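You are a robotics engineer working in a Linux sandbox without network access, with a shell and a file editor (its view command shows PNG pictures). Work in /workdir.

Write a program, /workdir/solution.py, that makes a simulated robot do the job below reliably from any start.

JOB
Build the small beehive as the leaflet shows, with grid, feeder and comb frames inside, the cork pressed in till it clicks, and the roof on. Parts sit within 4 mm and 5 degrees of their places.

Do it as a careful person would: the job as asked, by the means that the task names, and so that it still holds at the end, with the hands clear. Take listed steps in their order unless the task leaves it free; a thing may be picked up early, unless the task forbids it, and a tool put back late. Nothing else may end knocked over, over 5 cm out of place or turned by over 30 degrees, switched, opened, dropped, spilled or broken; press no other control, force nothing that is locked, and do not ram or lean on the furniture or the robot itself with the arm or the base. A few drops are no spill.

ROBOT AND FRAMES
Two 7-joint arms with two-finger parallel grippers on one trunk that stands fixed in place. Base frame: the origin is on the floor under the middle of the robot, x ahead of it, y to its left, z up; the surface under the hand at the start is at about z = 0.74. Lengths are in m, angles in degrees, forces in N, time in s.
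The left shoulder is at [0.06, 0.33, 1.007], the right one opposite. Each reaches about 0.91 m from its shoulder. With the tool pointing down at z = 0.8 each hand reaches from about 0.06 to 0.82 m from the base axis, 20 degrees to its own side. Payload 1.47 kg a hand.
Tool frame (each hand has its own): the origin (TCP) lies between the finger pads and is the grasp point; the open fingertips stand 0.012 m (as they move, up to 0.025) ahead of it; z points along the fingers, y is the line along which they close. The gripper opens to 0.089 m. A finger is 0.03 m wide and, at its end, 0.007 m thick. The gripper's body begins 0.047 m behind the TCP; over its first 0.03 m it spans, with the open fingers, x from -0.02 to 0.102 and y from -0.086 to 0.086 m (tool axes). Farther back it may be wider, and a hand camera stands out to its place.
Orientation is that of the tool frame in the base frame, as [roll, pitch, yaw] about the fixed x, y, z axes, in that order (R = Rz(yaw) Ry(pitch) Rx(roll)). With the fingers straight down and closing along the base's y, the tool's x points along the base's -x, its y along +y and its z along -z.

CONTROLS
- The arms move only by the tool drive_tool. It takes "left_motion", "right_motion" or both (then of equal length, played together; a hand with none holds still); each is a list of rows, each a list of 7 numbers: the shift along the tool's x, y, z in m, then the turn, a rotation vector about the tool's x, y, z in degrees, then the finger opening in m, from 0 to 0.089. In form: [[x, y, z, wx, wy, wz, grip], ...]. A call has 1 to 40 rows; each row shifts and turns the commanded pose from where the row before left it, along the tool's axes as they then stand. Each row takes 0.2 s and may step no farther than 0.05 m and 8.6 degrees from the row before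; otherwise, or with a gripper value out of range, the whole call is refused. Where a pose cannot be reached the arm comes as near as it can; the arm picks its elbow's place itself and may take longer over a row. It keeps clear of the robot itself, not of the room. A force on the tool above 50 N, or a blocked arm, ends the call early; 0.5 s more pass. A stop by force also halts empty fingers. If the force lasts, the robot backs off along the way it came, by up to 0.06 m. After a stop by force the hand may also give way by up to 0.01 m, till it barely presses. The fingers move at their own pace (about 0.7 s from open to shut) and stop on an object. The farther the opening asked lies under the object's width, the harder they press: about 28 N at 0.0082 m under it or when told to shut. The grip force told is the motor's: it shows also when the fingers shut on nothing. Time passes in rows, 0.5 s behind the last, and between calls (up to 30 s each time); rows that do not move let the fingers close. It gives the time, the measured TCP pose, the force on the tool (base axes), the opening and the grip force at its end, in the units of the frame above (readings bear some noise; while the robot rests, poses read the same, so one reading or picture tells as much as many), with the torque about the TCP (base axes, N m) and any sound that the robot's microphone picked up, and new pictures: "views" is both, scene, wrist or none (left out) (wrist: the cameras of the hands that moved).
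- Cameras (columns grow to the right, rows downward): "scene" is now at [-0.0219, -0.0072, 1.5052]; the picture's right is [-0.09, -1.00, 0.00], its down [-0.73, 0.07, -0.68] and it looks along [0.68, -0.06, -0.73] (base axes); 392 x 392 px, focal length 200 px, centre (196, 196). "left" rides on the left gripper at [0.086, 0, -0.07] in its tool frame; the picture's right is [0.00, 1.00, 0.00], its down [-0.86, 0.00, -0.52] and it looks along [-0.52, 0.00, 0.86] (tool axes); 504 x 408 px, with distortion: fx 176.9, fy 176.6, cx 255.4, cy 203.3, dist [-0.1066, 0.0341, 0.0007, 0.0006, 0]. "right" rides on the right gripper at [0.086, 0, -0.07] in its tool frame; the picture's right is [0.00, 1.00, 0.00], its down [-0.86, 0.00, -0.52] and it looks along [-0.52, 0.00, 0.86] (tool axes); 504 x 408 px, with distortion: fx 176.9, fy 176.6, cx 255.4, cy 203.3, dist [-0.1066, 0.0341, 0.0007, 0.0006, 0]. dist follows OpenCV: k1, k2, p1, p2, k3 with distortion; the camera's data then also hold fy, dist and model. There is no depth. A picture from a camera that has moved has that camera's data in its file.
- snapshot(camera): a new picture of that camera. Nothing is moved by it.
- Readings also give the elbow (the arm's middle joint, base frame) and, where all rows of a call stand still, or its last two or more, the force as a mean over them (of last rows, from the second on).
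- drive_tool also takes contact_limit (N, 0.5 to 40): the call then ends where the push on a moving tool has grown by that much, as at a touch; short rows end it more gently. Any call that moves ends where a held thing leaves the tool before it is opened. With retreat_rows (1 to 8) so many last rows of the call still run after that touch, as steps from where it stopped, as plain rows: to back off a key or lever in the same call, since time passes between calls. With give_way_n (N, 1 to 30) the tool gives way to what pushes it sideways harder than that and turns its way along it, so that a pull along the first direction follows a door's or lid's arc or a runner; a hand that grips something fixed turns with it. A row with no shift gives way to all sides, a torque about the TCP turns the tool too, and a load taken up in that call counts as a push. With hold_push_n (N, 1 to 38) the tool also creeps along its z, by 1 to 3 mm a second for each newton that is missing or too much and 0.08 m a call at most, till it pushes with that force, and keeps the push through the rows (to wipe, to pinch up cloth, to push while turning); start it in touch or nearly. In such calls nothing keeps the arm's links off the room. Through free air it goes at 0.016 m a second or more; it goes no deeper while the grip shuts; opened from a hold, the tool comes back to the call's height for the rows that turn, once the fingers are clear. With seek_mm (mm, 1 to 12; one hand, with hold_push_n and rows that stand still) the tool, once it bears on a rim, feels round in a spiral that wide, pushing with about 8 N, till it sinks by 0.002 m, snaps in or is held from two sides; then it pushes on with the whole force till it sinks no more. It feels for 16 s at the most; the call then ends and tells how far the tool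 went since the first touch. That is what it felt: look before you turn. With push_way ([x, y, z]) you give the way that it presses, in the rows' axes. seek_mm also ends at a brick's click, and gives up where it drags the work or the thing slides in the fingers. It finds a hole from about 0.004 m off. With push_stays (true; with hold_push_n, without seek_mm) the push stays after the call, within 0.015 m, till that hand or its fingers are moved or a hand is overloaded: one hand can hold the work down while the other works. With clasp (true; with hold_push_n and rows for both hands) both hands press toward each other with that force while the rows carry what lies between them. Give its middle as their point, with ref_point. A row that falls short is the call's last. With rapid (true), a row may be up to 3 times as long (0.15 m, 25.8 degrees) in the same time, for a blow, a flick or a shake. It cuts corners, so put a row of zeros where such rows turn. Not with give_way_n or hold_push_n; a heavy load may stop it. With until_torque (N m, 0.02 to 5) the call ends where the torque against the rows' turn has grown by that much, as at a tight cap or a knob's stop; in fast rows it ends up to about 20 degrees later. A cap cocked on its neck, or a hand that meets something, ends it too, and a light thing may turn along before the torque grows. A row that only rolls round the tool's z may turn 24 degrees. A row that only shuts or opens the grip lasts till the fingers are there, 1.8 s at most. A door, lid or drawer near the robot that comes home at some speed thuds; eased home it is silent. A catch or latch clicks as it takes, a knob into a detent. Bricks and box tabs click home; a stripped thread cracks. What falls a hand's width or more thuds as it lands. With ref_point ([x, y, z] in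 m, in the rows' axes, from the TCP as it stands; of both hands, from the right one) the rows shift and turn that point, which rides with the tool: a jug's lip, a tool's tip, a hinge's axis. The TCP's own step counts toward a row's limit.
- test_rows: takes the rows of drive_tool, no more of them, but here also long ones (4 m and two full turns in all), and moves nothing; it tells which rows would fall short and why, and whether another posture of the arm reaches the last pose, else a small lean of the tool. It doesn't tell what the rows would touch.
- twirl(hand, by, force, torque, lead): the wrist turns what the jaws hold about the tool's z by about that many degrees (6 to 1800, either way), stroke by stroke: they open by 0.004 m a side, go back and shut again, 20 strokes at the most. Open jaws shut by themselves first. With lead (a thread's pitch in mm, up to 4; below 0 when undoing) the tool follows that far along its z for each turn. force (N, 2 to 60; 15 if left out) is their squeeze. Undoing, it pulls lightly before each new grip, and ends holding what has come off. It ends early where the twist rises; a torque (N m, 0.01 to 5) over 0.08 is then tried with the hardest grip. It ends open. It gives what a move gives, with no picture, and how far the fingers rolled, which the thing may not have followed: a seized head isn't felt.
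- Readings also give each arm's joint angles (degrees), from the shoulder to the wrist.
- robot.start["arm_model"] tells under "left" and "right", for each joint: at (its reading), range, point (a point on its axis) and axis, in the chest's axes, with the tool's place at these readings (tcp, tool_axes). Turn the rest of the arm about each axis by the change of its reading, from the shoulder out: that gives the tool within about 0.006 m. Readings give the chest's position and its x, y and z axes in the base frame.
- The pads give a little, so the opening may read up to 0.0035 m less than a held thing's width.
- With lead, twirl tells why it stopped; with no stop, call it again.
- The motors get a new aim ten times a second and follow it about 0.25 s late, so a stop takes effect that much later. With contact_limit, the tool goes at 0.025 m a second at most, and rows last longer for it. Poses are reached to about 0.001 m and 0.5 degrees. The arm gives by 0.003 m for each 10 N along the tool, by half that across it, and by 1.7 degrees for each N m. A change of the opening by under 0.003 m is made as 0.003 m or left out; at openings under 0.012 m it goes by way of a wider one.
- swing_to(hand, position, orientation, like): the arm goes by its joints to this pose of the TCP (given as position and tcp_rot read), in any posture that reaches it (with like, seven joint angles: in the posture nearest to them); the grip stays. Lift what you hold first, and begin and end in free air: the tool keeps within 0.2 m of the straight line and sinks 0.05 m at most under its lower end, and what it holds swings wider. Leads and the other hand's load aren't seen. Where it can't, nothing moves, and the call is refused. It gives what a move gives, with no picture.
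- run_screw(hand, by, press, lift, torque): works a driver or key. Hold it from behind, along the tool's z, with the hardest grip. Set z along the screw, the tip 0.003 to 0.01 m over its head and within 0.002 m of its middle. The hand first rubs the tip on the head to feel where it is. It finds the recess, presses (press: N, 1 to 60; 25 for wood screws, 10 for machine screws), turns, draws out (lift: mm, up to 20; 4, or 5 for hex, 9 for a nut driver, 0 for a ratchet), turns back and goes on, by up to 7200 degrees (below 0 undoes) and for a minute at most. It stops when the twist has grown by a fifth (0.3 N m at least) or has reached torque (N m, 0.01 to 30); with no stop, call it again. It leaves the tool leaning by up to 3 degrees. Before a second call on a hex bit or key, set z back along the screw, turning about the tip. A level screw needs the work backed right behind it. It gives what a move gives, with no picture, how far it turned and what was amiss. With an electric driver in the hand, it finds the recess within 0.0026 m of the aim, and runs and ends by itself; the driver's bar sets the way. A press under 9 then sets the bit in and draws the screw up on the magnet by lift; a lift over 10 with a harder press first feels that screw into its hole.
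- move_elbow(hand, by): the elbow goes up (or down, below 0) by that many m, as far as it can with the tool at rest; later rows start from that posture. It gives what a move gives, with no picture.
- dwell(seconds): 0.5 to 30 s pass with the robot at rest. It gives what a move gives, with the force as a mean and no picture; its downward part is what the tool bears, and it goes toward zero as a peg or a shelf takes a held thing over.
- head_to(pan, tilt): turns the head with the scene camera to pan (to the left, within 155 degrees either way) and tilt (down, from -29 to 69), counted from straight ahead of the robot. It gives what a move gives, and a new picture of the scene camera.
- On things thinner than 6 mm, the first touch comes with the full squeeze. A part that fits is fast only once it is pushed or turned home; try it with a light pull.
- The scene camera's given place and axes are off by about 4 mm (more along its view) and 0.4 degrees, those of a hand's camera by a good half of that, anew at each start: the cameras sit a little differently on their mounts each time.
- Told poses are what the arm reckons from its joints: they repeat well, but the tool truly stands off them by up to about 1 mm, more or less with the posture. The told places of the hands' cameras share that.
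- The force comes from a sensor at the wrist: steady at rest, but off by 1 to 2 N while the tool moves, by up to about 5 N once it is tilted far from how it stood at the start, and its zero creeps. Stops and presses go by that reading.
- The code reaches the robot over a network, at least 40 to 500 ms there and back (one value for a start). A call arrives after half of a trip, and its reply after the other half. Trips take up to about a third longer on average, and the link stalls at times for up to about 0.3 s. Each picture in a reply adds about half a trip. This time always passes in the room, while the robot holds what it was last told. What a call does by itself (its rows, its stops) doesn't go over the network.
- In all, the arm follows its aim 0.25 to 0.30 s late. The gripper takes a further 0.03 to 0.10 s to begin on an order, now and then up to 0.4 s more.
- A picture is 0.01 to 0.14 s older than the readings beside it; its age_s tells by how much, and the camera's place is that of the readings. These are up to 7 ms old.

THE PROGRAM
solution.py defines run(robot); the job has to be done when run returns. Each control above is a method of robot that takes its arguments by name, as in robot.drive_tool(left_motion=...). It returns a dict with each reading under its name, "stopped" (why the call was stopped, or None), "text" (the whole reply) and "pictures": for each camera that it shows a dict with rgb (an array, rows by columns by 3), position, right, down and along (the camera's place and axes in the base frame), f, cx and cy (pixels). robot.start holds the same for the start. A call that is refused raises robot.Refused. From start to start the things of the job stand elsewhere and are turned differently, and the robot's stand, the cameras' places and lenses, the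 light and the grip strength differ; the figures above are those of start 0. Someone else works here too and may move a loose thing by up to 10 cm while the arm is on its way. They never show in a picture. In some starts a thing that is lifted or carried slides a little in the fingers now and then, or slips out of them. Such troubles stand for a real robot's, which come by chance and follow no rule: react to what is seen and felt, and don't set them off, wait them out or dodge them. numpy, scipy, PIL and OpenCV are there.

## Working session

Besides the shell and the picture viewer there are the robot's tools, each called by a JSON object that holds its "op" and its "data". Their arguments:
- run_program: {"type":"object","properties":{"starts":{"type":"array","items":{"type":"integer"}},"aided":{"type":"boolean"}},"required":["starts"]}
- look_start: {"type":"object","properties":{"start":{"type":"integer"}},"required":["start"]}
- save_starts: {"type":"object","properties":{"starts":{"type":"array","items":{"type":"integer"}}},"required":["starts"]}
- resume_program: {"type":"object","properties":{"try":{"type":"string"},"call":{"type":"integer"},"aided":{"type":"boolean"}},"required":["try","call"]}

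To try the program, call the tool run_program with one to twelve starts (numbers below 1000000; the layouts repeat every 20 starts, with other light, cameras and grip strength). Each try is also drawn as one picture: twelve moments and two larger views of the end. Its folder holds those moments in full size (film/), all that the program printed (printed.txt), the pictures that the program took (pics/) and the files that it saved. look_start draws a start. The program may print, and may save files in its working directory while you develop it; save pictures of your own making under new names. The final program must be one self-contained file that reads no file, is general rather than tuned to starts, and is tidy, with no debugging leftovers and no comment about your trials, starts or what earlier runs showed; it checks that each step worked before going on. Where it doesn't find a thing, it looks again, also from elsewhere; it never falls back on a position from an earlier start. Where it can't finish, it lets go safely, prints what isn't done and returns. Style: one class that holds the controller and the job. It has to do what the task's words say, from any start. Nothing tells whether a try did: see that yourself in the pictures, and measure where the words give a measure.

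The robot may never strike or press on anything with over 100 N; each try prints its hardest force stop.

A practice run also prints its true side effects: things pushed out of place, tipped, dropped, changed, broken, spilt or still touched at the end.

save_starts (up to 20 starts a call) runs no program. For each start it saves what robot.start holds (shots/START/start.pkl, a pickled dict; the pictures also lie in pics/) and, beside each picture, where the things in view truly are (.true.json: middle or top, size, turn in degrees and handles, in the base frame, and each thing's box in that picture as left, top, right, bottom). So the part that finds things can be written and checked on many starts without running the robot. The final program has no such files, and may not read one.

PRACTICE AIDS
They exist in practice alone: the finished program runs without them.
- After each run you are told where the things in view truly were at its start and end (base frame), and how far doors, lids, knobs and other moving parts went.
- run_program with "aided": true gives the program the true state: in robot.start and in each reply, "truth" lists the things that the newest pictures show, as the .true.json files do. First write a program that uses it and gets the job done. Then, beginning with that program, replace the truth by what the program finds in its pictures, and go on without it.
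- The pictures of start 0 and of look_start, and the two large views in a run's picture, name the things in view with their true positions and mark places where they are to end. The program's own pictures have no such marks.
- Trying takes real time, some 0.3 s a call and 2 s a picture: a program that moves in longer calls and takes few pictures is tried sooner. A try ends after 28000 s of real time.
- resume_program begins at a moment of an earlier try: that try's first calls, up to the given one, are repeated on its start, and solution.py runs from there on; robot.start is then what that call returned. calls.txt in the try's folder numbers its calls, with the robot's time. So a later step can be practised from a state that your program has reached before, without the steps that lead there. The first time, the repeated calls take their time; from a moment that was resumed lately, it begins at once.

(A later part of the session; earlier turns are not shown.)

```bash
cd /workdir; cat src/p1_geo.py
```

```text
"""Builds the small beehive in the order of its leaflet.

Every thing is a set of boxes and cylinders.  Things are found by colour and outline, then
measured by fitting their edges to the pictures of the hand cameras, which are calibrated on the
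way.  Grips are planned against that model, with a hand-over where one hand cannot do the move.
Poses are 4 x 4 matrices in metres; the tables of shapes are in millimetres.
"""
import collections
import contextlib
import functools
import itertools

import cv2
import numpy as np
from scipy.spatial import ConvexHull
from scipy.spatial.distance import cdist
from scipy.spatial.transform import Rotation

MM = 0.001
TABLE = 0.74
HANDS = ("left", "right")
OTHER = {"left": "right", "right": "left"}
SIDE = {"left": 1, "right": -1}
WIDE_OPEN = 0.089


# ---------------------------------------------------------------------------------------- poses

def shift(x=0.0, y=0.0, z=0.0):
    pose = np.eye(4)
    pose[:3, 3] = x, y, z
    return pose


def turn(axis, degrees):
    pose = np.eye(4)
    pose[:3, :3] = Rotation.from_euler(axis, degrees, degrees=True).as_matrix()
    return pose


def spot(x, y, z, yaw=0):
    """A level pose given in millimetres and degrees."""
    return shift(x * MM, y * MM, z * MM) @ turn("z", yaw)


def nudge(step):
    """The pose for a shift (m) and a rotation vector (rad)."""
    pose = shift(*step[:3])
    pose[:3, :3] = cv2.Rodrigues(np.array(step[3:], float))[0]
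    return pose


inverse = np.linalg.inv


def apply(pose, points):
    return points @ pose[:3, :3].T + pose[:3, 3]


def length(vectors):
    return np.linalg.norm(vectors, axis=-1)


def unit(vectors):
    return vectors / (length(vectors)[..., None] + 1e-12)


def dot(first, second):
    return (first * second).sum(-1, keepdims=True)


def distance(first, second):
    return length(first[:3, 3] - second[:3, 3])


def angle_between(first, second):
    return np.degrees(Rotation.from_matrix(first[:3, :3].T @ second[:3, :3]).magnitude())


def pointing_down(x, y, z, yaw=0):
    """A tool pose with the fingers down; at yaw 0 the camera is on the robot's side."""
    return shift(x, y, z) @ turn("z", yaw) @ turn("y", 180)


def between(start, end, step):
    """Poses along the straight way to `end`, at most `step` and 6 degrees apart."""
    way = end[:3, 3] - start[:3, 3]
    rotation = Rotation.from_matrix(start[:3, :3].T @ end[:3, :3]).as_rotvec()
    count = int(max(length(way) / step, np.degrees(length(rotation)) / 6)) + 1
    return [shift(*way * share) @ start @ nudge([0, 0, 0, *rotation * share])
            for share in np.arange(1, count + 1) / count]


# --------------------------------------------------------------------------------------- shapes

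def box(material, *limits):
    return material, np.sort(np.reshape(limits, (3, 2))) * MM, False


def cylinder(material, x, radius, low, high):
    return material, np.array([[x - radius, x + radius], [-radius, radius], [low, high]]) * MM, True


def long_wall(material, inward, feet):
    teeth = ((-94.8, -77.7), (-58.7, -41.7), (-22.7, -5.7), (13.3, 94.8))
    return ([box(material, -94.8, 94.8, -4, 4, 12, 80.5)]
            + [box(material, *foot, -4, 4, 0, 12) for foot in feet]
            + [box(material, *tooth, -4, 4, 80.5, 90) for tooth in teeth]
            + [box("pine", x, x + 4, 4 * inward, 9 * inward, 16, 88) for x in (28.5, 39.5)])


SHAPES = {
    "hive": [box("pine", -115, 115, -75, 75, 3, 14.2), box("yellow", -80, 0, -105, -75, 3, 14)]
    + [box("pine", a * x0, a * x1, b * y0, b * y1, 14.2, 135) for a in (1, -1) for b in (1, -1)
       for x0, x1, y0, y1 in ((96.3, 115, 56.2, 75), (89.2, 96.3, 66.7, 75),
                              (89.2, 97.5, 49.2, 57.4), (106.8, 115, 49.2, 56.2))],
    "rack": [box("walnut", -149.5, 149.5, -164.5, 164.5, 0, 15),
             box("walnut", -114, -106, 86, 94, 15, 63)]
    + [box("walnut", x - half, x + half, y + s * slot, y + s * (slot + 5.3), 15, 26)
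       for s in (1, -1)
       for x, y, half, slot in ((40, 70, 83, 4.9), (40, 135, 83, 4.9), (74, 0, 55, 4.9),
                                (-74, 0, 55, 4.9), (-74, -66, 55, 3.9), (74, -66, 50, 5.4),
                                (74, -132, 50, 5.4), (-74, -132, 50, 5.4), (-110, 110, 23, 2.7))],
    "leaflet": [box("white", -210, 210, -3, 0, 3, 304)],
    "yellow wall": long_wall("yellow", 1, [(-94.8, -55), (-25, 94.8)])
    + [box("metal", -40 + s * x, -40 + s * 27.7, *y, 14, 39.5) for s in (1, -1)
       for x, y in ((23.8, (-9, -4)), (17.6, (-11, -9)))],
    "blue wall": long_wall("blue", -1, [(-94.8, 94.8)]),
    "white wall": [box("white", -55, 55, -4, 4, 0.5, 89.5)],
    "grid": [box("red", -57, 57, -3, 3, 0, 89)],
    "frame": [box("lath", -66, 66, -8, 8, 72, 82), box("comb", -50, 50, -3, 3, 8, 72),
              box("lath", -50, 50, -4.2, 4.2, 0, 8)]
    + [box("lath", s * 50, s * 56.2, -4.2, 4.2, 0, 72) for s in (1, -1)],
    "feeder": [box("white", -24.3, 24.3, -4, 4, 46, 83.8), box("white", -23, 23, -44, 44, 0, 3)]
    + [box("white", *limits, low, high) for s in (1, -1)
       for x, y, low, high in ((24.8, 45.4, 0.5, 12), (25.18, 45.78, 12, 24),
                               (25.56, 46.16, 24, 36), (25.94, 46.54, 36, 48),
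                               (26.32, 46.92, 48, 59.6))
       for limits in (((x - 2) * s, x * s, 2 - y, y - 2), (2 - x, x - 2, (y - 2) * s, y * s))],
    "gate": [box("green", -22, 22, -1.5, 1.5, 0, 66), box("green", -9, 9, -22, -1.5, 48, 66)],
    "cover": [cylinder("walnut", 0, 11, 6, 24), box("ply", -106, 106, -48, 48, 0, 6),
              cylinder("table", 67.5, 10.4, -0.1, 6.1)]
    + [box("ply", -88, 88, s * 48, s * 66, 0, 6) for s in (1, -1)],
    "cork": [cylinder("cork", 0, 13.6, 6, 24), cylinder("cork", 0, 9, 0, 6)],
    "roof": [box("walnut", -55, 55, -9, 9, 48, 69),
             box("roofing", -124.6, 124.6, -84.7, 84.7, 40, 48)]
    + [box("roofing", *limits, 0, 40) for s in (1, -1)
       for limits in ((-124.6, 124.6, s * 81, s * 84.7), (s * 121, s * 124.6, -81, 81))],
}

# Where the panels stand on the rack, and where each part belongs on the hive floor, step by step.
SLOTS = {"yellow wall": (40, 70), "blue wall": (40, 135), "white wall 1": (74, 0),
         "white wall 2": (-74, 0), "grid": (-74, -66), "frame 1": (74, -66),
         "frame 2": (74, -132), "frame 3": (-74, -132)}
PLACES = {"yellow wall": spot(0, -62, 15), "blue wall": spot(0, 62, 15),
          "white wall 1": spot(102, 0, 15, 90), "white wall 2": spot(-102, 0, 15, 90),
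          "grid": spot(36, 0, 15, 90), "feeder": spot(68.5, 0, 15),
          "frame 1": spot(4, 0, 23, 90), "frame 2": spot(-32, 0, 23, 90),
          "frame 3": spot(-68, 0, 23, 90), "gate": spot(-40, -68.5, 15),
          "cover": spot(0, 0, 105), "cork": spot(67.5, 0, 105), "roof": spot(0, 0, 95)}


def kind(name):
    return name.rstrip(" 123")


# The full rack is found by the upper parts of its coloured panels.
SHAPES["panels"] = [(material, np.array([limits[0] + x * MM, limits[1] + y * MM, [0.06, 0.102]]),
                     False)
                    for name, (x, y) in SLOTS.items()
                    for material, limits, _ in SHAPES[kind(name)][:1]
                    if material in ("blue", "yellow", "red")]


def without(poses, *names):
    return {name: pose for name, pose in poses.items() if name not in names}


def contains(boxes, points):
    """For each point and each box, whether the point lies inside."""
    return ((points[:, None] > boxes[..., 0]) & (points[:, None] < boxes[..., 1])).all(2)


def corners(boxes):
    return boxes[:, np.arange(3), list(itertools.product((0, 1), repeat=3))]


def solid_edges(limits, is_round):
    """Rows of point, direction and the two outward normals along the edges of one solid."""
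    axes, rows = np.eye(3), []
    if is_round:
        radius = np.ptp(limits[0]) / 2
        for angle, end in itertools.product(np.radians(np.arange(0, 360, 9)), (0, 1)):
            out = np.array([np.cos(angle), np.sin(angle), 0])
            point = np.append(limits[:2].mean(1), limits[2, end]) + radius * out
            around = np.cross(axes[2], out)
            rows.append([point, around, out, axes[2] * (2 * end - 1)])
            if np.ptp(limits[2]) > radius:
                rows.append([point + axes[2] * (1 - 2 * end) * np.ptp(limits[2]) / 3, axes[2],
                             out + around / 5, out - around / 5])
        return np.array(rows)
    for a, end_b, end_c in itertools.product(range(3), (0, 1), (0, 1)):
        b, c = (a + 1) % 3, (a + 2) % 3
        count = int(np.clip(np.ptp(limits[a]) / (2.5 * MM), 1, 32))
        for along in np.linspace(*limits[a], count + 2)[1:-1]:
            point = along * axes[a] + limits[b, end_b] * axes[b] + limits[c, end_c] * axes[c]
            rows.append([point, axes[a], axes[b] * (2 * end_b - 1), axes[c] * (2 * end_c - 1)])
    return np.array(rows)


def skin(boxes, count=256):
    """Points spread evenly over the outer faces: their places, normals, boxes and area each."""
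    sizes = np.ptp(boxes, axis=2)
    areas = np.repeat(sizes.prod(1)[:, None] / sizes, 2).cumsum()
    draws = np.arange(1, count + 1)[:, None] * np.array([0.8567, 0.7339, 0.6287, 0.5386]) % 1
    owner, axis, end = np.unravel_index(np.searchsorted(areas, draws[:, 0] * areas[-1]),
                                        boxes.shape)
    points = boxes[owner, :, 0] + draws[:, 1:] * sizes[owner]
    points[np.arange(count), axis] = boxes[owner, axis, end]
    normals = np.eye(3)[axis] * (2 * end - 1)[:, None]
    outer = ~contains(boxes, points + 0.05 * MM * normals).any(1)
    return points[outer], normals[outer], owner[outer], areas[-1] / count


@functools.lru_cache(None)
def model(name):
    """A thing's boxes, skin and sharp outer edges, in its own frame."""
    materials, boxes, rounds = (np.array(column) for column in zip(*SHAPES[kind(name)]))
    cores = boxes.copy()
    cores[rounds, :2] = boxes[rounds, :2] * 0.7 + boxes[rounds, :2].mean(2, keepdims=True) * 0.3
    edges = []
    for material, limits, is_round in zip(materials, boxes, rounds):
        rows = solid_edges(limits, is_round)
        points, first, second = rows[:, 0], rows[:, 2] * 0.4 * MM, rows[:, 3] * 0.4 * MM
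        alike = cores[materials == material]
        edges.append(rows[~(contains(alike, points + first - second).any(1)
                            | contains(alike, points - first + second).any(1)
                            | contains(cores, points + first + second).any(1))])
    points = corners(boxes).reshape(-1, 3)
    return {"materials": materials, "boxes": boxes, "rounds": rounds, "cores": cores,
            "edges": np.vstack(edges), "edge materials": materials.repeat([*map(len, edges)]),
            "skin": skin((boxes + cores) / 2), "corners": points,
            "middle": (points.min(0) + points.max(0)) / 2, "size": np.ptp(points, axis=0)}


def middle(name, pose):
    return apply(pose, model(name)["middle"])


def fingertip(opening):
    """How far the fingertips stand ahead of the TCP; they swing on links of 55 mm."""
    return np.sqrt(0.055 ** 2 - (opening / 2 - 0.009) ** 2) - 0.030


def pads(tool, opening):
    """A frame between the finger pads, with its z the way a part would slide under its weight."""
    slope = np.degrees(np.arctan2(-tool[2, 0], -tool[2, 2]))
    return tool @ shift(z=fingertip(opening) - 0.01) @ turn("y", slope)


def hand_boxes(opening):
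    """Fingers, links, body, wrist and, last, the camera with its strut, in the tool frame."""
    pad, tip = opening / 2 / MM, fingertip(opening) / MM
    limits = [(-x, x, s * (pad + inner), s * (pad + outer), tip - back, tip - front)
              for x, inner, outer, front, back in ((15, 0, 7, 0, 9), (15, 0, 13, 9, 42),
                                                   (13, 2, 28, 42, 60), (13, 2, 50, 54, 95))
              for s in (1, -1)]
    limits += [(-23, 23, -53, 53, -60, -47), (-30, 30, -53, 53, -95, -60),
               (-38, 38, -53, 53, -175, -95), (-55, -30, -16, 16, -117, -77),
               (-45, 45, -45, 45, -290, -175), (30, 80, -6, 6, -122, -85),
               (70, 108, -14, 14, -95, -60)]
    return np.sort(np.reshape(limits, (-1, 3, 2))) * MM


def gap(poses, boxes, other_pose, other_boxes):
    """For each pose of a body, how far it stays from another one (separating axes)."""
    poses = inverse(other_pose) @ np.reshape(poses, (-1, 4, 4))
    gaps = []
    for chunk in np.array_split(poses, len(poses) // 200 + 1):
        own = chunk[:, :3, :3].transpose(0, 2, 1)
        fixed = np.broadcast_to(np.eye(3), own.shape)
        crossed = np.cross(own[:, :, None], fixed[:, None]).reshape(-1, 9, 3) + 1e-9
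        axes = np.concatenate([own, fixed, unit(crossed)], axis=1)
        local = axes @ chunk[:, :3, :3]
        first = local @ boxes.mean(2).T + axes @ chunk[:, :3, 3:]
        second = axes @ other_boxes.mean(2).T
        first_half = np.abs(local) @ np.ptp(boxes, axis=2).T / 2
        second_half = np.abs(axes) @ np.ptp(other_boxes, axis=2).T / 2
        apart = (np.abs(first[..., None] - second[:, :, None])
                 - first_half[..., None] - second_half[:, :, None])
        gaps.append(apart.max(1).min((1, 2)))
    return np.concatenate(gaps)


def bounds(boxes):
    return np.stack([boxes[..., 0].min(0), boxes[..., 1].max(0)], axis=1)[None]


def clearance(poses, boxes, bodies):
    """For each pose of a body, its gap to the nearest of the (pose, boxes) in `bodies`."""
    poses = np.reshape(poses, (-1, 4, 4))
    least = np.ones(len(poses))
    for pose, others in bodies:
        gaps = gap(poses, bounds(boxes), pose, bounds(others))
        near = gaps < 0.06
        gaps[near] = gap(poses[near], boxes, pose, others)
        least = np.minimum(least, gaps)
    return least


def hidden(eye, points, bodies):
    """Which of the points have one of the bodies between them and the eye."""
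    blocked = np.zeros(len(points), bool)
    for pose, boxes in bodies:
        origin = apply(inverse(pose), eye)
        rays = (points - eye) @ pose[:3, :3] + 1e-12
        hits = np.flatnonzero(~blocked)
        for limits in (bounds(boxes), boxes):
            cuts = (limits - origin[:, None]) / rays[hits, None, :, None]
            enter = np.minimum(cuts[..., 0], cuts[..., 1]).max(2)
            leave = np.maximum(cuts[..., 0], cuts[..., 1]).min(2)
            hits = hits[((enter < leave) & (enter < 1) & (leave > 0)).any(1)]
        blocked[hits] = True
    return blocked
```

```bash
cd /workdir; cat src/p2_vision.py
```

```text
# --------------------------------------------------------------------------------------- vision

# Typical values and spreads of log(red / green), log(green / blue) and log(brightest channel).
COLOURS = {
    "blue": ((-0.38, -0.26, 4.5), (0.12, 0.12, 0.5)),
    "comb": ((0.44, 1.08, 4.75), (0.1, 0.25, 0.35)),
    "cork": ((0.33, 0.45, 5.05), (0.07, 0.08, 0.45)),
    "green": ((-0.65, 0.62, 4.7), (0.2, 0.2, 0.55)),
    "lath": ((0.11, 0.3, 5.3), (0.08, 0.12, 0.35)),
    "metal": ((0.2, 0.35, 4.3), (0.15, 0.25, 0.5)),
    "pine": ((0.18, 0.42, 5.1), (0.08, 0.12, 0.4)),
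    "ply": ((0.24, 0.47, 5.3), (0.06, 0.07, 0.22)),
    "red": ((1.1, 0.29, 4.7), (0.3, 0.2, 0.55)),
    "roofing": ((-0.31, 0.53, 4.4), (0.08, 0.11, 0.5)),
    "walnut": ((0.3, 0.3, 4.6), (0.06, 0.08, 0.42)),
    "white": ((0.06, 0.15, 5.1), (0.07, 0.09, 0.35)),
    "yellow": ((0.26, 1.02, 5.1), (0.09, 0.2, 0.35)),
    "table": ((-0.04, 0.03, 4.2), (0.035, 0.03, 0.32)),
    "fingers": ((0.0, 0.08, 3.0), (0.1, 0.1, 0.4)),
    "plaster": ((-0.04, 0.2, 4.75), (0.03, 0.035, 0.3)),
    "tiles": ((0.52, 0.36, 4.4), (0.08, 0.08, 0.5)),
}
# Glossy faces that are turned up to the light look paler.
LIT_COLOURS = {
    "blue": ((-0.3, -0.26, 5.15), (0.12, 0.1, 0.25)),
    "comb": ((0.16, 0.65, 5.45), (0.08, 0.28, 0.15)),
    "green": ((-0.48, 0.45, 5.2), (0.14, 0.13, 0.22)),
    "red": ((0.7, 0.18, 5.25), (0.2, 0.08, 0.22)),
    "white": ((0.02, 0.06, 5.45), (0.04, 0.05, 0.17)),
    "yellow": ((0.14, 0.75, 5.4), (0.07, 0.2, 0.16)),
}
TABLE_GREY = np.array([53.1, 55.7, 53.9])
WIDE_SPAN = 10
# What a wrong colour counts while a pose is still rough.
LENIENT = -0.1
# Levels of agreement between a thing's model and the pictures.
LIKELY, SURE, CERTAIN = 0.3, 0.45, 0.65
SIDES = [turn("x", angle) for angle in (0, 90, 180, 270)] + [turn("y", 90), turn("y", 270)]

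Match = collections.namedtuple("Match", "merit score pose")


def make_view(camera, picture, hands, gains=1):
    """A picture with its lens, its told camera pose and the hands that may hide things in it."""
    left, _, right = np.linalg.svd(
        np.column_stack([picture["right"], picture["down"], picture["along"]]))
    told = shift(*picture["position"])
    told[:3, :3] = left @ right
    image = cv2.GaussianBlur(np.float32(picture["rgb"] * gains), (0, 0), 0.6)
    return {"camera": camera, "pose": told, "hands": hands, "image": image,
            "likeness": likeness(image),
            "focal": np.array([picture["f"], picture.get("fy", picture["f"])]),
            "centre": np.array([picture["cx"], picture["cy"]]) - 0.5,
            "distortion": picture.get("dist", np.zeros(5))}


def project(view, points):
    """Pixels of points in the base frame; what lies behind the camera falls far outside."""
    local = (points - view["pose"][:3, 3]) @ view["pose"][:3, :3]
    depth = np.maximum(local[..., 2], 0.002)
    x, y = local[..., 0] / depth, local[..., 1] / depth
    k1, k2, p1, p2, k3 = view["distortion"]
    square = np.minimum(x * x + y * y, 4.0)
    radial = 1 + square * (k1 + square * (k2 + square * k3))
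    radial += 2 * (p1 * np.clip(y, -2, 2) + p2 * np.clip(x, -2, 2))
    return (np.stack([x * radial + p2 * square, y * radial + p1 * square], axis=-1)
            * view["focal"] + view["centre"])


def in_picture(view, pixels, border=5):
    return ((pixels > border) & (pixels < np.array(view["image"].shape[1::-1]) - border)).all(-1)


def sample(image, pixels):
    flat = pixels.reshape(len(pixels), -1, 2).astype(np.float32)
    values = cv2.remap(image, flat, None, cv2.INTER_CUBIC, borderMode=cv2.BORDER_REPLICATE)
    return values.reshape(pixels.shape[:-1] + image.shape[2:])


def opaque(poses):
    return [(pose, model(name)["cores"]) for name, pose in poses.items()]


def visible(view, points, poses):
    shown = in_picture(view, project(view, points))
    shown[shown] = ~hidden(view["pose"][:3, 3], points[shown], opaque(poses) + view["hands"])
    return shown


def white_balance(view):
    """The gains that give the table, which fills most of the view ahead, its usual grey."""
    points = np.stack(np.meshgrid(np.arange(0.42, 0.8, 0.01), np.arange(-0.6, 0.6, 0.01), [TABLE]),
                      axis=-1).reshape(-1, 3)
    logs = np.log(TABLE_GREY / np.maximum(sample(view["image"], project(view, points)), 1))
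    shown, gains = visible(view, points, {}), np.zeros(3)
    for width in (0.5, 0.3, 0.2, 0.2):
        off = (logs - gains) / width
        weights = shown * np.exp(-(off.mean(1) ** 2 + 25 * off.var(1)) / 2)
        gains = weights @ logs / (weights.sum() + 1)
    return np.exp(gains - 0.4 * gains.mean())


def visible_edges(view, name, poses):
    """The numbers of a thing's edge points that this view should show."""
    edges = model(name)["edges"]
    points = apply(poses[name], edges[:, 0] + 0.3 * MM * (edges[:, 2] + edges[:, 3]))
    towards = unit(apply(inverse(poses[name]), view["pose"][:3, 3]) - edges[:, :1])
    slants, rounded = (towards * edges[:, 2:]).sum(2), dot(edges[:, 2], edges[:, 3])[:, 0] > 0.5
    facing = np.flatnonzero(np.where(rounded, slants.prod(1) < 0, slants.max(1) > 0.12))
    return facing[visible(view, points[facing], poses)]


def colour_steps(view, name, pose, shown, span):
    """Seeks steps in colour across a thing's edges, up to `span` pixels (at least 1 mm each) away.

    Gives the edge points, how their pixels move across the edge as they move and, for every half
    pixel, the exact distance and the weight of a step there.  A step counts less where edges
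    crowd, and where the thing's faces beside it are not of their colour.
    """
    edges = model(name)["edges"][shown] @ pose[:3, :3].T
    points = edges[:, 0] + pose[:3, 3]
    pixels = project(view, points)
    motion = (project(view, points[:, None] + 1e-5 * np.eye(3)) - pixels[:, None]) / 1e-5
    along = unit(np.einsum("ni,nij->nj", edges[:, 1], motion))
    across = along[:, ::-1] * [1, -1]
    slopes = np.einsum("nij,nj->ni", motion, across)
    coarse = np.maximum(length(slopes) * MM, 1)[:, None]
    across, slopes = across * coarse, slopes / coarse
    offsets = np.arange(-span - 1, span + 1.1, 0.5)
    lines = pixels[:, None] + offsets[:, None] * across[:, None]
    profile = sum(sample(view["image"], lines + side * along[:, None]) for side in (-1, 0, 1)) / 3
    steps = length(profile[:, 2:] - profile[:, :-2])
    before, step, after = steps[:, :-2], steps[:, 1:-1], steps[:, 2:]
    refined = np.clip((before - after) / np.minimum(before - 2 * step + after, -1e-6) / 4,
                      -0.5, 0.5)
    outward = 1.5 * across * np.sign(dot(slopes, edges[:, 2] + edges[:, 3]))
    inner, outer = (lookup(view["likeness"], layers(model(name)["edge materials"][shown])[:, None],
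                           lines[:, 2:-2] + side * outward[:, None]) > -0.9 for side in (-1, 1))
    on_outline = (dot((view["pose"][:3, 3] - points)[:, None], edges[:, 2:]) < 0).any(1)
    suits = inner & (outer | on_outline)
    crowd = np.exp(-cdist(pixels, pixels, "sqeuclidean").clip(0, 200) / 8).sum(1, keepdims=True)
    weights = np.clip((step - 6) / 24, 0, 1) * (step > before) * (step >= after)
    return (points, slopes, np.float32(offsets[2:-2] + refined),
            np.float32(weights * np.where(suits, 2, 0.7) / crowd))


def levers(frame, points, slopes):
    """How the pixels move for shifts along and turns about the axes of a frame."""
    return np.hstack([slopes @ frame[:3, :3],
                      np.cross(points - frame[:3, 3], slopes) @ frame[:3, :3]])


def best_leap(rows, weights, state, group):
    """The state that brings most edges onto steps, from many random moves of one group."""
    random, centre = np.random.default_rng(len(rows)), weights.shape[1] // 2
    states = np.tile(state, (120, 1))
    states[1:, 6 * group:6 * group + 6] += (random.normal(size=(119, 6))
                                            * random.gamma(2, 0.6, (119, 1)))
    apart = np.subtract.outer(*[np.arange(weights.shape[1]) / 2] * 2)
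    trust = weights.max(1) + 1e-3
    solver = np.linalg.solve(rows.T * trust @ rows + np.eye(len(state)), rows.T * trust)

    def at_edges(table):
        moves = np.rint(2 * (states - state) @ rows.T).astype(int)
        return table[np.arange(len(rows)), np.clip(centre + moves, 0, 2 * centre)]

    for blur in (2, 1.2, 0.7):
        near = np.exp(-(apart / blur) ** 2 / 2)
        pull = weights @ (near * apart) / (weights @ near + 0.1 * trust[:, None])
        for _ in range(4):
            states = (states @ rows.T + at_edges(pull)) @ solver.T
    return states[np.argmax(at_edges(weights @ near).sum(1) - 4 * np.log1p(states ** 2).sum(1))]


def fit_edges(views, poses, loose, spans):
    """Moves things and views until the things' edges lie on those in the views.

    `loose` lists (members, frame, spread): names of things and numbers of views that move as
    one, and how far they may be off along and about the axes of that frame, or else each of its
    own.  Each span is one round; wide ones look for the best match.  Returns the new views and
    poses, and each group's move.
    """
    names = [name for name in poses if any(name in group[0] for group in loose)]
    spreads = np.concatenate([group[2] for group in loose])
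    state, shown = np.zeros(len(spreads)), {}

    def moved():
        now = {**poses, **{number: view["pose"] for number, view in enumerate(views)}}
        moves = [nudge(step) for step in (state * spreads).reshape(-1, 6)]
        for (members, frame, _), move in zip(loose, moves):
            for member in members:
                about = now[member] if frame is None else frame
                now[member] = about @ move @ inverse(about) @ now[member]
        return [{**view, "pose": now.pop(number)} for number, view in enumerate(views)], now, moves

    for round_number, span in enumerate(spans):
        (posed, now, _), found = moved(), []
        for (number, view), name in itertools.product(enumerate(posed), names):
            if round_number % 3 == 0 or spans[round_number - 1] >= WIDE_SPAN:
                shown[number, name] = visible_edges(view, name, now)
            if len(shown[number, name]):
                points, slopes, *steps = colour_steps(view, name, now[name],
                                                      shown[number, name], span)
                rows = np.zeros((len(points), len(loose), 6))
                for group, (members, frame, _) in enumerate(loose):
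                    sign = (name in members) - (number in members)
                    if sign:
                        rows[:, group] = sign * levers(view["pose"] if frame is None else frame,
                                                       points, slopes)
                found.append((np.float32(rows.reshape(len(points), -1) * spreads), *steps))
        if not found:
            break
        rows, misses, weights = (np.vstack(column) for column in zip(*found))
        if span >= WIDE_SPAN:
            state = best_leap(rows, weights, state, 0)
            continue
        best = np.arange(len(rows)), (weights * np.exp(-(misses / span) ** 2)).argmax(1)
        wanted = misses[best] + rows @ state
        for scale in (span / 2, span / 3, span / 5, span / 5):
            weighted = rows.T * weights[best] / (1 + ((wanted - rows @ state) / scale) ** 2)
            state = np.linalg.solve(weighted @ rows + np.eye(len(state)), weighted @ wanted)
    return moved()


def spread(shifts, turns):
    """How far a pose may be off, from millimetres and degrees."""
    return np.append(np.broadcast_to(shifts, 3) * MM, np.radians(np.broadcast_to(turns, 3)))


def likeness(image):
    """For each material and pixel, from -1 to 1, how well the colour suits the material."""
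    logs = np.log(np.maximum(image, 0) + 12)
    features = [logs[..., 0] - logs[..., 1], logs[..., 1] - logs[..., 2], logs.max(2)]
    misfit, lit = (np.array([sum(((feature - mean) / width) ** 2 / 2 + float(np.log(width / 0.15))
                                 for feature, mean, width in zip(features, *colour))
                             for colour in colours.values()]) for colours in (COLOURS, LIT_COLOURS))
    misfit[layers(LIT_COLOURS)] = np.minimum(misfit[layers(LIT_COLOURS)], lit)
    return np.clip(1.5 - (misfit - np.minimum(misfit.min(0), 6)) / 1.5, -1, 1).astype(np.float16)


def layers(materials):
    return np.array([list(COLOURS).index(material) for material in materials])


def lookup(table, layer, pixels):
    """The entries of a stack of pictures at the nearest pixels."""
    pixels = np.clip(pixels + 0.5, 0, np.array(table.shape[:0:-1]) - 1).astype(int)
    return table[layer, pixels[..., 1], pixels[..., 0]]


def outline(view, pose, boxes):
    """The pixels that a body covers."""
    mask = np.zeros(view["image"].shape[:2], np.uint8)
    points = corners(boxes)
    points = ((points[:, :, None] + points[:, None]) / 2).reshape(len(boxes), -1, 3)
    for pixels in np.clip(project(view, apply(pose, points)), -9000, 9000):
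        if in_picture(view, pixels, -40).any():
            cv2.fillConvexPoly(mask, cv2.convexHull(np.round(pixels).astype(np.int32)), 1)
    return cv2.dilate(mask, np.ones((3, 3))) > 0


def evidence(view, known):
    """The likeness, less what the hands hide and what the known things explain as well."""
    like = view["likeness"]
    explained = np.full(like.shape[1:], -1, like.dtype)
    for name, pose in known.items():
        layer = layers(model(name)["materials"])
        for index in set(layer):
            covered = outline(view, pose, model(name)["boxes"][layer == index])
            explained[covered] = np.maximum(explained[covered],
                                            1 if name == "leaflet" else like[index][covered])
    gain = np.where(explained > np.maximum(like - 0.4, -0.5), np.minimum(like, 0) / 4, like)
    for body in view["hands"]:
        gain[:, outline(view, *body)] = 0
    gain[:, [0, -1]] = gain[:, :, [0, -1]] = 0
    return gain


def colour_scores(views, gains, name, poses, count=None, least=-1):
    """For each pose, the area (m^2) over which the thing would show in its own colours."""
    points, normals, owner, area = model(name)["skin"]
    layer = layers(model(name)["materials"])[owner[:count]]
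    turned = poses[:, :3, :3].transpose(0, 2, 1)
    points, normals = points[:count] @ turned + poses[:, None, :3, 3], normals[:count] @ turned
    scores = np.zeros(len(poses))
    for view, gain in zip(views, gains):
        facing = np.maximum((unit(view["pose"][:3, 3] - points) * normals).sum(2), 0)
        scores += (facing * np.maximum(lookup(gain, layer, project(view, points)), least)).sum(1)
    return scores * area


def agreement(views, name, poses, unseen=0.0):
    """From 0 to 1, how well the views bear out a thing's pose; `unseen` if they hardly show it."""
    found = expected = 0.0
    colours = []
    points, normals, owner, _ = model(name)["skin"]
    points = apply(poses[name], points + 0.3 * MM * normals)
    layer = layers(model(name)["materials"])[owner]
    for view in views:
        edges = visible_edges(view, name, poses)
        if len(edges):
            _, _, misses, weights = colour_steps(view, name, poses[name], edges, 1)
            found += ((np.abs(misses) < 1.1) & (weights > 0.03)).any(1).sum()
            expected += len(edges)
        facing = (unit(view["pose"][:3, 3] - points) * (normals @ poses[name][:3, :3].T)).sum(1)
        shown = (facing > 0.2) & visible(view, points, poses)
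        colours.extend(lookup(view["likeness"], layer, project(view, points))[shown] > -0.9)
    if expected < 15 or len(colours) < 3:
        return unseen
    suits = (sum(colours) + 10) / (len(colours) + 10)
    return found / expected * np.clip(suits / 0.7, 0.5, 1)


def support(name, poses):
    """From 0 to 1, how well a thing rests on the others: neither sunk into them nor afloat."""
    room = clearance(poses[name], model(name)["cores"], opaque(without(poses, name)) + [TABLE_TOP])
    return np.interp(min(*room, poses[name][2, 3] - TABLE) / MM, (-20, -4, 5, 20), (0.4, 1, 1, 0.4))


def overlap(name, other, poses):
    return -gap(poses[name], model(name)["cores"], poses[other], model(other)["cores"])[0]


def refit(views, poses, name, loose):
    """Fits a thing nearby, unless the views bear it out better farther off, or slid along z."""
    (_, frame, freedom), best = loose[0], (-1.0, views, poses)
    for slide, *spans in ((0, 4), (0, WIDE_SPAN), (0, 2 * WIDE_SPAN, WIDE_SPAN), (2, WIDE_SPAN),
                          (4, WIDE_SPAN)):
        if slide and (best[0] > 0.8 or not freedom[2]):
            break
        start = shift(*frame[:3, 2] * slide * freedom[2]) @ poses[name]
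        fitted = fit_edges(views, {**poses, name: start}, loose, (*spans, 2))[:2]
        score = agreement(fitted[0], name, fitted[1])
        if score > best[0] + 0.03:
            best = score, *fitted
    return best[1:]


def scatter(name, poses, count, shifts, degrees, upright, random):
    """`count` poses about each of the given ones, the first unchanged, none under the table."""
    steps = random.normal(size=(len(poses), count, 6)) * np.repeat([shifts, np.radians(degrees)], 3)
    steps[:, 0] = 0
    steps = steps.reshape(-1, 6) * ([1, 1, 0, 0, 0, 1] if upright else 1)
    poses, centre = np.repeat(poses, count, axis=0), model(name)["middle"]
    middles = poses[:, :3, :3] @ centre + poses[:, :3, 3] + steps[:, :3]
    poses[:, :3, :3] = Rotation.from_rotvec(steps[:, 3:]).as_matrix() @ poses[:, :3, :3]
    poses[:, :3, 3] = middles - poses[:, :3, :3] @ centre
    if not upright:
        lowest = (poses[:, 2, :3] @ model(name)["corners"].T).min(1)
        poses[:, 2, 3] = np.maximum(poses[:, 2, 3], TABLE - lowest)
    return poses


def table_places(views, gains, step, least=-1):
    """A grid of points over as much of the table as the views show."""
    grid = np.stack(np.meshgrid(np.arange(0.18, 1.1, step), np.arange(-0.8, 0.8, step), [TABLE]),
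                    axis=-1)[:, :, 0]
    votes = sum(sample(np.float32(gain[layers(["table"])[0]]).clip(least), project(view, grid))
                for view, gain in zip(views, gains))
    bare = cv2.morphologyEx(np.uint8(votes > 0.5), cv2.MORPH_OPEN,
                            np.ones((int(0.05 / step) | 1,) * 2))
    if bare.any():
        cv2.fillConvexPoly(bare, cv2.convexHull(cv2.findNonZero(bare)), 1)
    return grid[bare > 0]


def likely_spots(views, gains, name, upright, near, random):
    """The few places on the table with most of a thing's colours about them, rather `near`."""
    size = np.sort(model(name)["size"])[1]
    places = table_places(views, gains, np.clip(size / 4, 0.008, 0.025), LENIENT)
    poses = np.tile(turn("x", -30 if name == "leaflet" else 0), (len(places), 1, 1))
    poses[:, :3, 3] = places
    if not upright:
        poses = np.vstack([shift(z=height) @ poses for height in (0, 0.05, 0.11)])
    tries = int(np.clip(size / 0.012, 1, 16))
    tried = scatter(name, poses, tries, 0, 180, upright, random)
    scores = np.concatenate([colour_scores(views, gains, name, chunk, 32, LENIENT)
                             for chunk in np.array_split(tried, len(tried) // 4000 + 1)])
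    scores = scores.reshape(-1, tries).mean(1)
    for pose in near:
        scores *= 1 + 3 * np.exp(-(length(poses[:, :3, 3] - pose[:3, 3]) / 0.12) ** 2)
    for _ in range(6):
        best = poses[scores.argmax()]
        yield best
        scores[length(poses[:, :2, 3] - best[:2, 3]) < max(0.7 * size, 0.05)] = -1


def landing(name, pose, known):
    """Where a part first touches something if it sinks straight down."""
    poses = np.array([shift(z=-drop) for drop in np.arange(0, 0.5, 0.002)]) @ pose
    room = clearance(poses, model(name)["cores"], opaque(known) + [TABLE_TOP])
    return poses[np.argmax(room < MM)]


def resting(name, pose):
    """The part on the table, on those faces of its hull that are most nearly turned down."""
    normals = np.unique(ConvexHull(model(name)["corners"]).equations[:, :3].round(2), axis=0)
    normals, centre = unit(normals) @ pose[:3, :3].T, shift(*middle(name, pose))
    for normal in normals[np.argsort(normals[:, 2])[:3]]:
        tipping = nudge([0, 0, 0.02, *unit(np.cross([0, 0, 1], normal)) * np.arccos(-normal[2])])
        yield landing(name, centre @ tipping @ inverse(centre) @ pose, {})


def first_guesses(name, start, upright, random):
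    """Many poses about a spot; of a thing that may have fallen, half lie level on some side."""
    size, centre = np.sort(model(name)["size"])[1], shift(*model(name)["middle"])
    poses = scatter(name, start[None], 1500, size / 4, 180, upright, random)
    if upright:
        return poses
    sides = start @ centre @ SIDES @ inverse(centre)
    level = scatter(name, sides, 250, size / 4, 180, True, random)
    level[:, 2, 3] += random.uniform(-0.08, 0.02, len(level))
    return np.vstack([poses, scatter(name, level, 1, 0, 0, False, random)])


def search(views, name, known, upright):
    """Finds a thing on the table.  Gives its agreement and its pose."""
    random = np.random.default_rng(int(views[0]["image"].sum()))
    former, known = known.get(name), without(known, name)
    gains = [evidence(view, known) for view in views]
    size = np.sort(model(name)["size"])[1]
    stray = max(5, size ** 2 / MM / 2)
    freedom = spread((stray, stray, 0), (0, 0, 5)) if upright else spread(stray, 10)
    spans = (3 * WIDE_SPAN, 2 * WIDE_SPAN, 3, 2) if size > 0.12 else (5, 3, 2)
    centre = shift(*model(name)["skin"][0].mean(0))
    if name == "leaflet":
        variants = np.array([shift(x=x) for x in (0, -0.1, 0.1)])
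    else:
        variants = centre @ [turn("z", yaw) @ side for side in SIDES[:1 if upright else 6]
                             for yaw in range(0, 360, 180 if upright else 90)] @ inverse(centre)

    def climb(poses, scales, count=24):
        for scale in scales:
            tried = scatter(name, poses, count, scale * size / 5, scale * 20, upright, random)
            scores = (colour_scores(views, gains, name, tried, 96, LENIENT) if scale > 0.6
                      else colour_scores(views, gains, name, tried)).reshape(-1, count)
            poses = tried.reshape(-1, count, 4, 4)[np.arange(len(scores)), scores.argmax(1)]
        return poses[np.argsort(-scores.max(1))]

    def fit(pose, *leaps):
        _, fitted, _ = fit_edges(views, {**known, name: pose},
                                 [([name], shift(*middle(name, pose)), freedom)], leaps + spans)
        score = agreement(views, name, fitted) * support(name, fitted)
        area = colour_scores(views, gains, name, fitted[name][None])[0]
        edges = sum(len(visible_edges(view, name, fitted)) for view in views)
        # A bare face must not win over the one with the rails or the knob just for being plain.
        extent = {"blue wall": area * edges, "cover": edges}.get(name, area)
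        return Match(score ** 3 * extent, score, fitted[name])

    def best_of(*matches):
        return max(matches, key=lambda match: match.merit)

    below = [] if upright or former is None else [landing(name, former, known)]
    best = best_of(Match(0.0, 0.0, None), *(fit(pose, WIDE_SPAN) for pose in below))
    for start in itertools.chain(below, likely_spots(views, gains, name, upright, below, random)):
        poses = first_guesses(name, start, upright, random)
        poses = poses[np.argsort(-colour_scores(views, gains, name, poses, 96, LENIENT))]
        poses = climb(poses[:6 if upright else 16], (1, 1, 0.7, 0.5, 0.3))
        poses = climb(np.vstack([poses[0] @ variants, poses[1:3]]), (0.6, 0.6, 0.4))
        match = best_of(*map(fit, climb(poses[:7], (0.3, 0.2, 0.15, 0.1, 0.05))))
        if not upright and match.score > LIKELY:
            match = best_of(match, *(fit(match.pose @ other, WIDE_SPAN)
                                     for other in lookalikes(name)))
            match = best_of(match, *map(fit, resting(name, match.pose)))
        best = best_of(best, match)
        if best.score > CERTAIN:
            break
    return best.score, best.pose


def cork_pose(views, poses):
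    """How close views show the cork: upright, on its side or head or, if clearly so, aslant."""
    centre, best = shift(*middle("cork", poses["cork"])), (SURE, poses["cork"])
    slack = [([number], None, spread(0.6, 0.1)) for number in range(len(views))]
    for pitch, yaw in [(0, 0), (180, 0), *itertools.product((30, 60, 90), range(0, 360, 20))]:
        aslant = pitch % 90 > 0
        start = centre @ turn("xz", (pitch, yaw)) @ shift(*-model("cork")["middle"])
        loose = [(["cork"], centre, spread((4, 4, 2), (8 * aslant, 8 * aslant, 10))), *slack]
        posed, fitted, _ = fit_edges(views, {**poses, "cork": start}, loose, (6, 4, 3, 2, 2))
        score = agreement(posed, "cork", fitted) - 0.06 * aslant
        if score > best[0]:
            best = score, fitted["cork"]
    return best[1]


def lookalikes(name):
    """The turns that leave a part's outline much as it is, but for its handle."""
    thin, _, long = ("xyz"[axis] for axis in np.argsort(model(name)["size"]))
    centre = shift(z={"feeder": 30 * MM, "cover": 3 * MM}.get(name, model(name)["middle"][2]))
    return [centre @ turn(thin + long, angles) @ inverse(centre)
            for angles in itertools.product((0, 90, 180, 270), (0, 180))]


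def flipped(name, pose, axis):
    """A part turned over within its outline."""
    centre = shift(z=model(name)["middle"][2])
    return pose @ centre @ turn(axis, 180) @ inverse(centre)


def right_way_up(name, pose, former):
    """A plate that looks the same upside down has its foot low, and near where it came down."""
    if kind(name) not in ("white wall", "grid"):
        return pose
    former = pose if former is None else former
    return min(pose, flipped(name, pose, "x"),
               key=lambda way: length((way - former)[:2, 3]) + 3 * way[2, 3])
```

```bash
cd /workdir; ls runs/055_start524 | head -30; grep -v '^\[[0-9]* [0-9]*s\]    \.' runs/055_start524/log.txt | sed -n '/STEP gate/,$p' | cut -c1-220 | head -120
```

```text
calls.txt
film.png
log.txt
m001.pkl
m002.pkl
m003.pkl
m004.pkl
m005.pkl
m006.pkl
m007.pkl
m008.pkl
m009.pkl
m010.pkl
m011.pkl
m012.pkl
m013.pkl
m014.pkl
m015.pkl
m016.pkl
m017.pkl
m018.pkl
m019.pkl
m020.pkl
m021.pkl
m022.pkl
m023.pkl
m024.pkl
m025.pkl
m026.pkl
m027.pkl
[408 824s] STEP gate cpu 170
[408 824s]  plan gate 6.8 left w3 lean0 (27.4 -0.0 30.0 -135.3 0.0 118.7) right w18 lean0 (-0.0 -24.6 76.8 -123.4 123.4 8.1)
[413 835s]  m54 l | gate 0.83 (1.6 -2.1 1.4 -0.0 -0.9 -0.2) 
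[416 839s]  m55 ll | gate 0.78 (0.1 -0.0 0.0 0.0 -0.4 -0.0) 
[418 843s]  took gate w 0.0028 force 25.3
[420 847s]  plan gate 5.4 left w3 lean0 (27.4 -0.0 30.0 -135.3 0.0 118.7) right w18 lean0 (-0.0 -24.6 76.8 -123.4 123.4 8.1)
[420 847s]  route 39
[421 853s] FORCED DROP gate 0.5 (729.7 193.9 981.1 -39.7 -96.7 -5.9)
[422 854s]   ! heard: thud ['heard']
[423 856s] SETBACK the gate was dropped on purpose
[455 914s]  find m56 hive True (586.2 -88.4 809.0 0.0 0.0 -4.5) 0.83
[455 914s]  find m56 rack True (613.0 210.2 771.5 0.0 0.0 -88.0) 0.79
[455 914s]  find m56 leaflet True (914.2 -101.2 874.7 -23.7 24.0 -88.8) 0.93
[455 914s]  find m56 cover True (445.3 -395.1 751.9 0.0 0.0 -86.5) 0.87
[455 914s]  find m56 cork True (740.0 -171.3 752.0 0.0 0.0 171.4) 0.66
[455 914s]  find m56 roof True (696.4 -438.2 774.5 0.0 0.0 175.0) 0.76
[455 914s]  find m56 gate True (672.9 97.3 764.6 77.6 -18.7 -21.6) 0.91
[455 914s] INPLACE gate False (124.6 277.3 13.5 78.1 -15.6 -17.9) truth [111.2 255.9 -24. ] yaw -22 tilt 80
[455 914s]  plan gate 5.7 left w44 lean0 (0.0 20.3 57.7 74.8 74.8 -65.6) right w18 lean0 (-0.0 -24.6 76.8 -123.4 123.4 8.1)
[458 941s]  m57 l | gate 1.00 (0.3 0.0 -0.9 -0.1 0.7 0.2) 
[461 945s]  m58 ll | gate 1.00 (0.0 0.0 -0.1 0.1 -0.0 -0.2) 
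[463 949s]  took gate w 0.044 force 27.7
[465 953s]  plan gate 5.4 left w44 lean0 (0.0 20.3 57.7 74.8 74.8 -65.6) right w18 lean0 (-0.0 -24.6 76.8 -123.4 -123.4 -8.1)
[465 953s]  route 11
[472 966s]  m59 lr | gate 0.94 (-0.3 -1.2 -0.2 0.5 0.2 -0.6) 
[476 969s]  m60 lr | gate 0.96 (-0.0 -0.4 -0.0 -0.4 0.0 0.1) 
[478 974s]  took gate w 0.018 force 27.8
[482 981s]  plan gate 0.2 right w18 lean0 (-0.0 -24.6 76.8 -123.4 -123.4 -8.1)
[482 981s]  route 18
[483 987s]  drift [-12.  -0.  12.  -0.  -1.   0.   2.]
[488 999s]    test every row is in reach
[490 999s]  m61 rl | gate 0.91 (-0.2 -1.1 0.9 -0.8 0.2 0.0) | hive 0.93 (-0.4 -0.2 -0.0 0.0 0.0 -0.0) 
[493 1008s]  lower gate from (0.1 1.0 43.9 3.9 -0.0 -0.0) to (0.0 1.7 1.2 -0.1 -0.0 -0.0) F [0.1, -1.6, 1.1]
[493 1008s]  felt gate True (0.6 1.6 1.2 -0.1 -0.0 -0.0) truth [  0.7 -10.6  59. ] yaw 0 tilt 4
[495 1008s]  m62 rl | gate 0.30 (0.0 0.1 -1.4 -0.1 -0.0 -0.1) | hive 0.97 (0.8 0.3 -0.0 0.0 0.0 -0.1) FAIL
[495 1008s]  m63 rl | hive 0.97 (0.8 0.3 -0.0 0.0 0.0 -0.1) 
[495 1008s]  seated gate True (-0.1 1.2 1.2 -0.1 -0.0 0.1) truth [0.9 1.4 0. ] yaw 0 tilt 0
[499 1013s]  m64 rl | gate 1.00 (-0.2 -0.2 0.1 0.0 -0.1 -0.0) | hive 0.95 (-0.6 -0.1 -0.0 0.0 0.0 0.0) 
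[501 1019s] INPLACE gate True (1.0 -0.0 0.1 0.0 -0.1 -0.0) truth [0.9 0.4 0. ] yaw 0 tilt 2
[501 1019s] STEP cover cpu 200
[501 1019s]  plan cover 0.2 right w22 lean0 (0.0 0.0 33.5 127.3 127.3 -0.0)
[506 1028s]  m65 r | cover 0.98 (-1.3 1.2 -0.0 0.0 0.0 0.1) 
[509 1032s]  m66 r | cover 0.98 (-0.0 -0.3 -0.0 0.0 0.0 -0.0) 
[511 1036s]  took cover w 0.022 force 27.8
[513 1040s]  plan cover 0.0 right w22 lean0 (0.0 0.0 33.5 127.3 127.3 -0.0)
[513 1040s]  route 17
[514 1044s] FORCED DROP cover 0.77 (558.5 -137.1 909.5 -0.1 0.1 -18.7)
[516 1046s] SETBACK the cover was dropped on purpose
[548 1100s]  find m67 hive True (586.2 -87.8 809.0 0.0 0.0 -4.6) 0.79
[548 1100s]  find m67 rack True (613.1 210.0 771.5 0.0 0.0 -88.0) 0.81
[548 1100s]  find m67 leaflet True (913.8 -101.1 874.9 -23.5 23.9 -88.8) 0.99
[548 1100s]  find m67 cork True (739.8 -170.8 752.0 0.0 0.0 171.3) 0.72
[548 1100s]  find m67 roof True (696.4 -438.4 774.5 0.0 0.0 175.1) 0.78
[548 1100s]  find m67 cover True (522.4 -223.4 760.8 7.6 -0.2 -4.4) 0.91
[548 1100s] INPLACE cover False (-52.7 -153.7 -96.0 7.6 0.1 0.2) truth [ -52.9 -154.7  -94.9] yaw 0 tilt 8
[548 1100s]  plan cover 3.4 right w22 lean-3 (0.0 -0.0 33.5 -180.0 0.0 0.0)
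[552 1138s]  m68 r | cover 0.98 (-0.3 -0.0 0.2 -0.1 -0.2 -0.2) 
[555 1141s]  m69 r | cover 0.99 (-0.0 -0.0 -0.1 -0.1 0.0 0.0) 
[557 1145s]  took cover w 0.0224 force 27.3
[559 1149s]  plan cover 0.0 right w22 lean0 (0.0 -0.0 33.5 -180.0 0.0 0.0)
[559 1149s]  route 7
[564 1158s]    test every row is in reach
[566 1158s]  m70 rl | cover 0.97 (-0.4 0.6 -0.6 1.8 -0.2 -0.2) | hive 0.91 (-0.4 -0.0 -0.0 0.0 0.0 -0.1) 
[569 1164s]  lower cover from (-0.2 -0.7 33.2 0.0 -0.0 0.2) to (0.6 0.6 16.3 0.1 -0.1 -0.3) F [-0.1, -0.9, 1.0]
[569 1164s]  felt cover False (0.6 0.6 16.3 0.1 -0.1 -0.3) truth [-1.2 -0.1 51.1] yaw -1 tilt 1
[571 1164s]  m71 rl | cover 0.94 (-1.7 -0.2 0.7 -0.7 8.9 -0.3) | hive 0.94 (-0.2 -0.3 -0.0 0.0 0.0 0.1) 
[571 1164s]  seated cover False (-0.9 0.7 17.0 -0.5 8.7 -0.7) truth [ 0.7  1.1 18.1] yaw -1 tilt 9
[575 1173s]  lower cover from (1.2 0.3 33.7 -0.1 -0.1 -0.3) to (-0.3 0.2 0.2 0.2 -0.2 0.3) F [-0.2, -0.9, 1.1]
[575 1173s]  felt cover True (-0.3 0.2 0.2 0.2 -0.2 0.3) truth [ 0.7  1.1 18.1] yaw -1 tilt 9
[577 1173s]  m72 rl | cover 0.95 (0.1 -0.0 0.0 -0.1 0.1 -0.1) | hive 0.96 (-0.0 0.0 -0.0 0.0 0.0 -0.0) 
[577 1173s]  seated cover True (-0.2 0.1 0.3 0.1 -0.0 0.2) truth [-0.2  0.   1.1] yaw 0 tilt 0
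[581 1178s]  m73 rl | cover 0.96 (0.1 0.1 0.3 0.0 -0.2 0.2) | hive 0.94 (0.3 0.2 -0.0 0.0 0.0 0.0) 
[582 1181s] INPLACE cover True (-0.2 -0.1 0.3 0.0 -0.2 0.2) truth [-1.2 -0.   1.1] yaw 0 tilt 0
[582 1181s] STEP cork cpu 237
[582 1181s]  plan cork 1.3 right w28 lean0 (-1.6 5.9 42.0 134.8 -103.5 17.8)
[588 1202s]  m74 r | cork 0.94 (-0.7 -0.2 0.0 0.0 0.0 0.0) 
[591 1206s]  m75 r | cork 0.84 (0.4 0.3 0.0 0.0 0.0 -0.0) 
[593 1210s]  took cork w 0.0288 force 27.4
[595 1214s]  plan cork 0.3 right w29 lean0 (-1.6 5.9 42.0 134.8 -103.5 17.8)
[595 1214s]  route 5
[595 1214s]  route 5
[601 1234s]    test every row is in reach
[603 1234s]  m76 rl | cork 0.85 (0.0 -0.0 -0.0 -0.2 -0.1 -0.0) | hive 0.95 (0.1 0.1 -0.0 0.0 0.0 0.0) 
[606 1241s]  lower cork from (0.1 0.2 12.2 -0.3 -0.1 -0.3) to (-1.0 -0.2 1.6 0.2 -0.0 0.3) F [-0.5, -0.9, 1.5]
[606 1241s]  felt cork True (-0.6 -0.4 1.6 0.2 -0.0 0.3) truth [ 0.6 -1.5 29. ] yaw -4 tilt 1
[608 1241s]  m77 rl | cork 0.95 (0.0 -0.2 0.4 -0.4 -0.1 -0.0) | hive 0.94 (0.1 -0.2 -0.0 0.0 0.0 -0.0) 
[608 1241s]  seated cork True (-0.5 -0.8 2.0 -0.2 -0.2 0.3) truth [-0.5 -0.6  1. ] yaw -4 tilt 1
[614 1257s]   ! heard: snap ['heard']
[618 1260s]  m78 rl | cork 0.85 (-0.7 -0.1 -0.5 -0.0 -0.1 -0.0) | hive 0.95 (0.5 0.5 -0.0 0.0 0.0 0.0) 
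[620 1266s] INPLACE cork True (-0.5 -0.0 -0.5 -0.0 -0.1 -0.0) truth [-0.5 -0.6  0. ] yaw -4 tilt 0
[620 1266s] STEP roof cpu 259
[620 1266s]  plan roof 0.0 right w20 lean0 (-0.0 0.0 75.5 0.0 180.0 0.0)
[625 1275s]  m79 r | roof 0.94 (-1.6 0.9 0.0 0.0 0.0 -0.0) 
[628 1279s]  m80 r | roof 0.95 (0.5 -0.2 0.0 0.0 0.0 0.0) 
[630 1283s]  took roof w 0.02 force 28.1
[632 1287s]  plan roof 0.0 right w20 lean0 (-0.0 0.0 75.5 0.0 180.0 0.0)
[632 1287s]  route 13
[637 1295s]    test every row is in reach
[639 1295s]  m81 rl | roof 0.78 (0.8 -0.0 -0.6 0.0 -0.3 -0.0) | hive 0.90 (-0.9 -1.7 -0.0 0.0 0.0 0.0) 
[642 1304s]  lower roof from (0.4 -0.5 44.0 -0.1 0.1 -0.1) to (-0.9 0.3 -0.3 0.3 0.2 -0.1) F [-0.8, -0.7, -1.1]
[642 1304s]  felt roof True (-0.9 0.3 -0.3 0.3 0.2 -0.1) truth [-0.7 -1.1 60.5] yaw -1 tilt 0
[644 1304s]  m82 rl | roof 0.78 (-0.6 0.0 -0.2 -0.0 -0.0 -0.0) | hive 0.95 (0.1 0.7 -0.0 0.0 0.0 0.1) 
[644 1304s]  seated roof True (-1.3 1.0 -0.5 0.3 0.1 -0.2) truth [-0.9  0.9  0.5] yaw -1 tilt 0
[648 1308s]  m83 rl | roof 0.86 (-1.5 0.4 -0.8 0.2 0.0 -0.3) | hive 0.93 (0.2 0.5 -0.0 0.0 0.0 -0.1) 
[649 1311s] INPLACE roof True (-1.3 0.9 -0.8 0.2 0.0 -0.2) truth [-0.9  0.9  0.5] yaw -1 tilt 0
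[652 1318s] END ['yellow wall', 'blue wall', 'white wall 1', 'white wall 2', 'grid', 'feeder', 'frame 2', 'frame 1', 'frame 3', 'gate', 'cover', 'cork', 'roof'] cpu 262 stack (0.164, 406, [-0.0081, -0.466, 1.2629])
```

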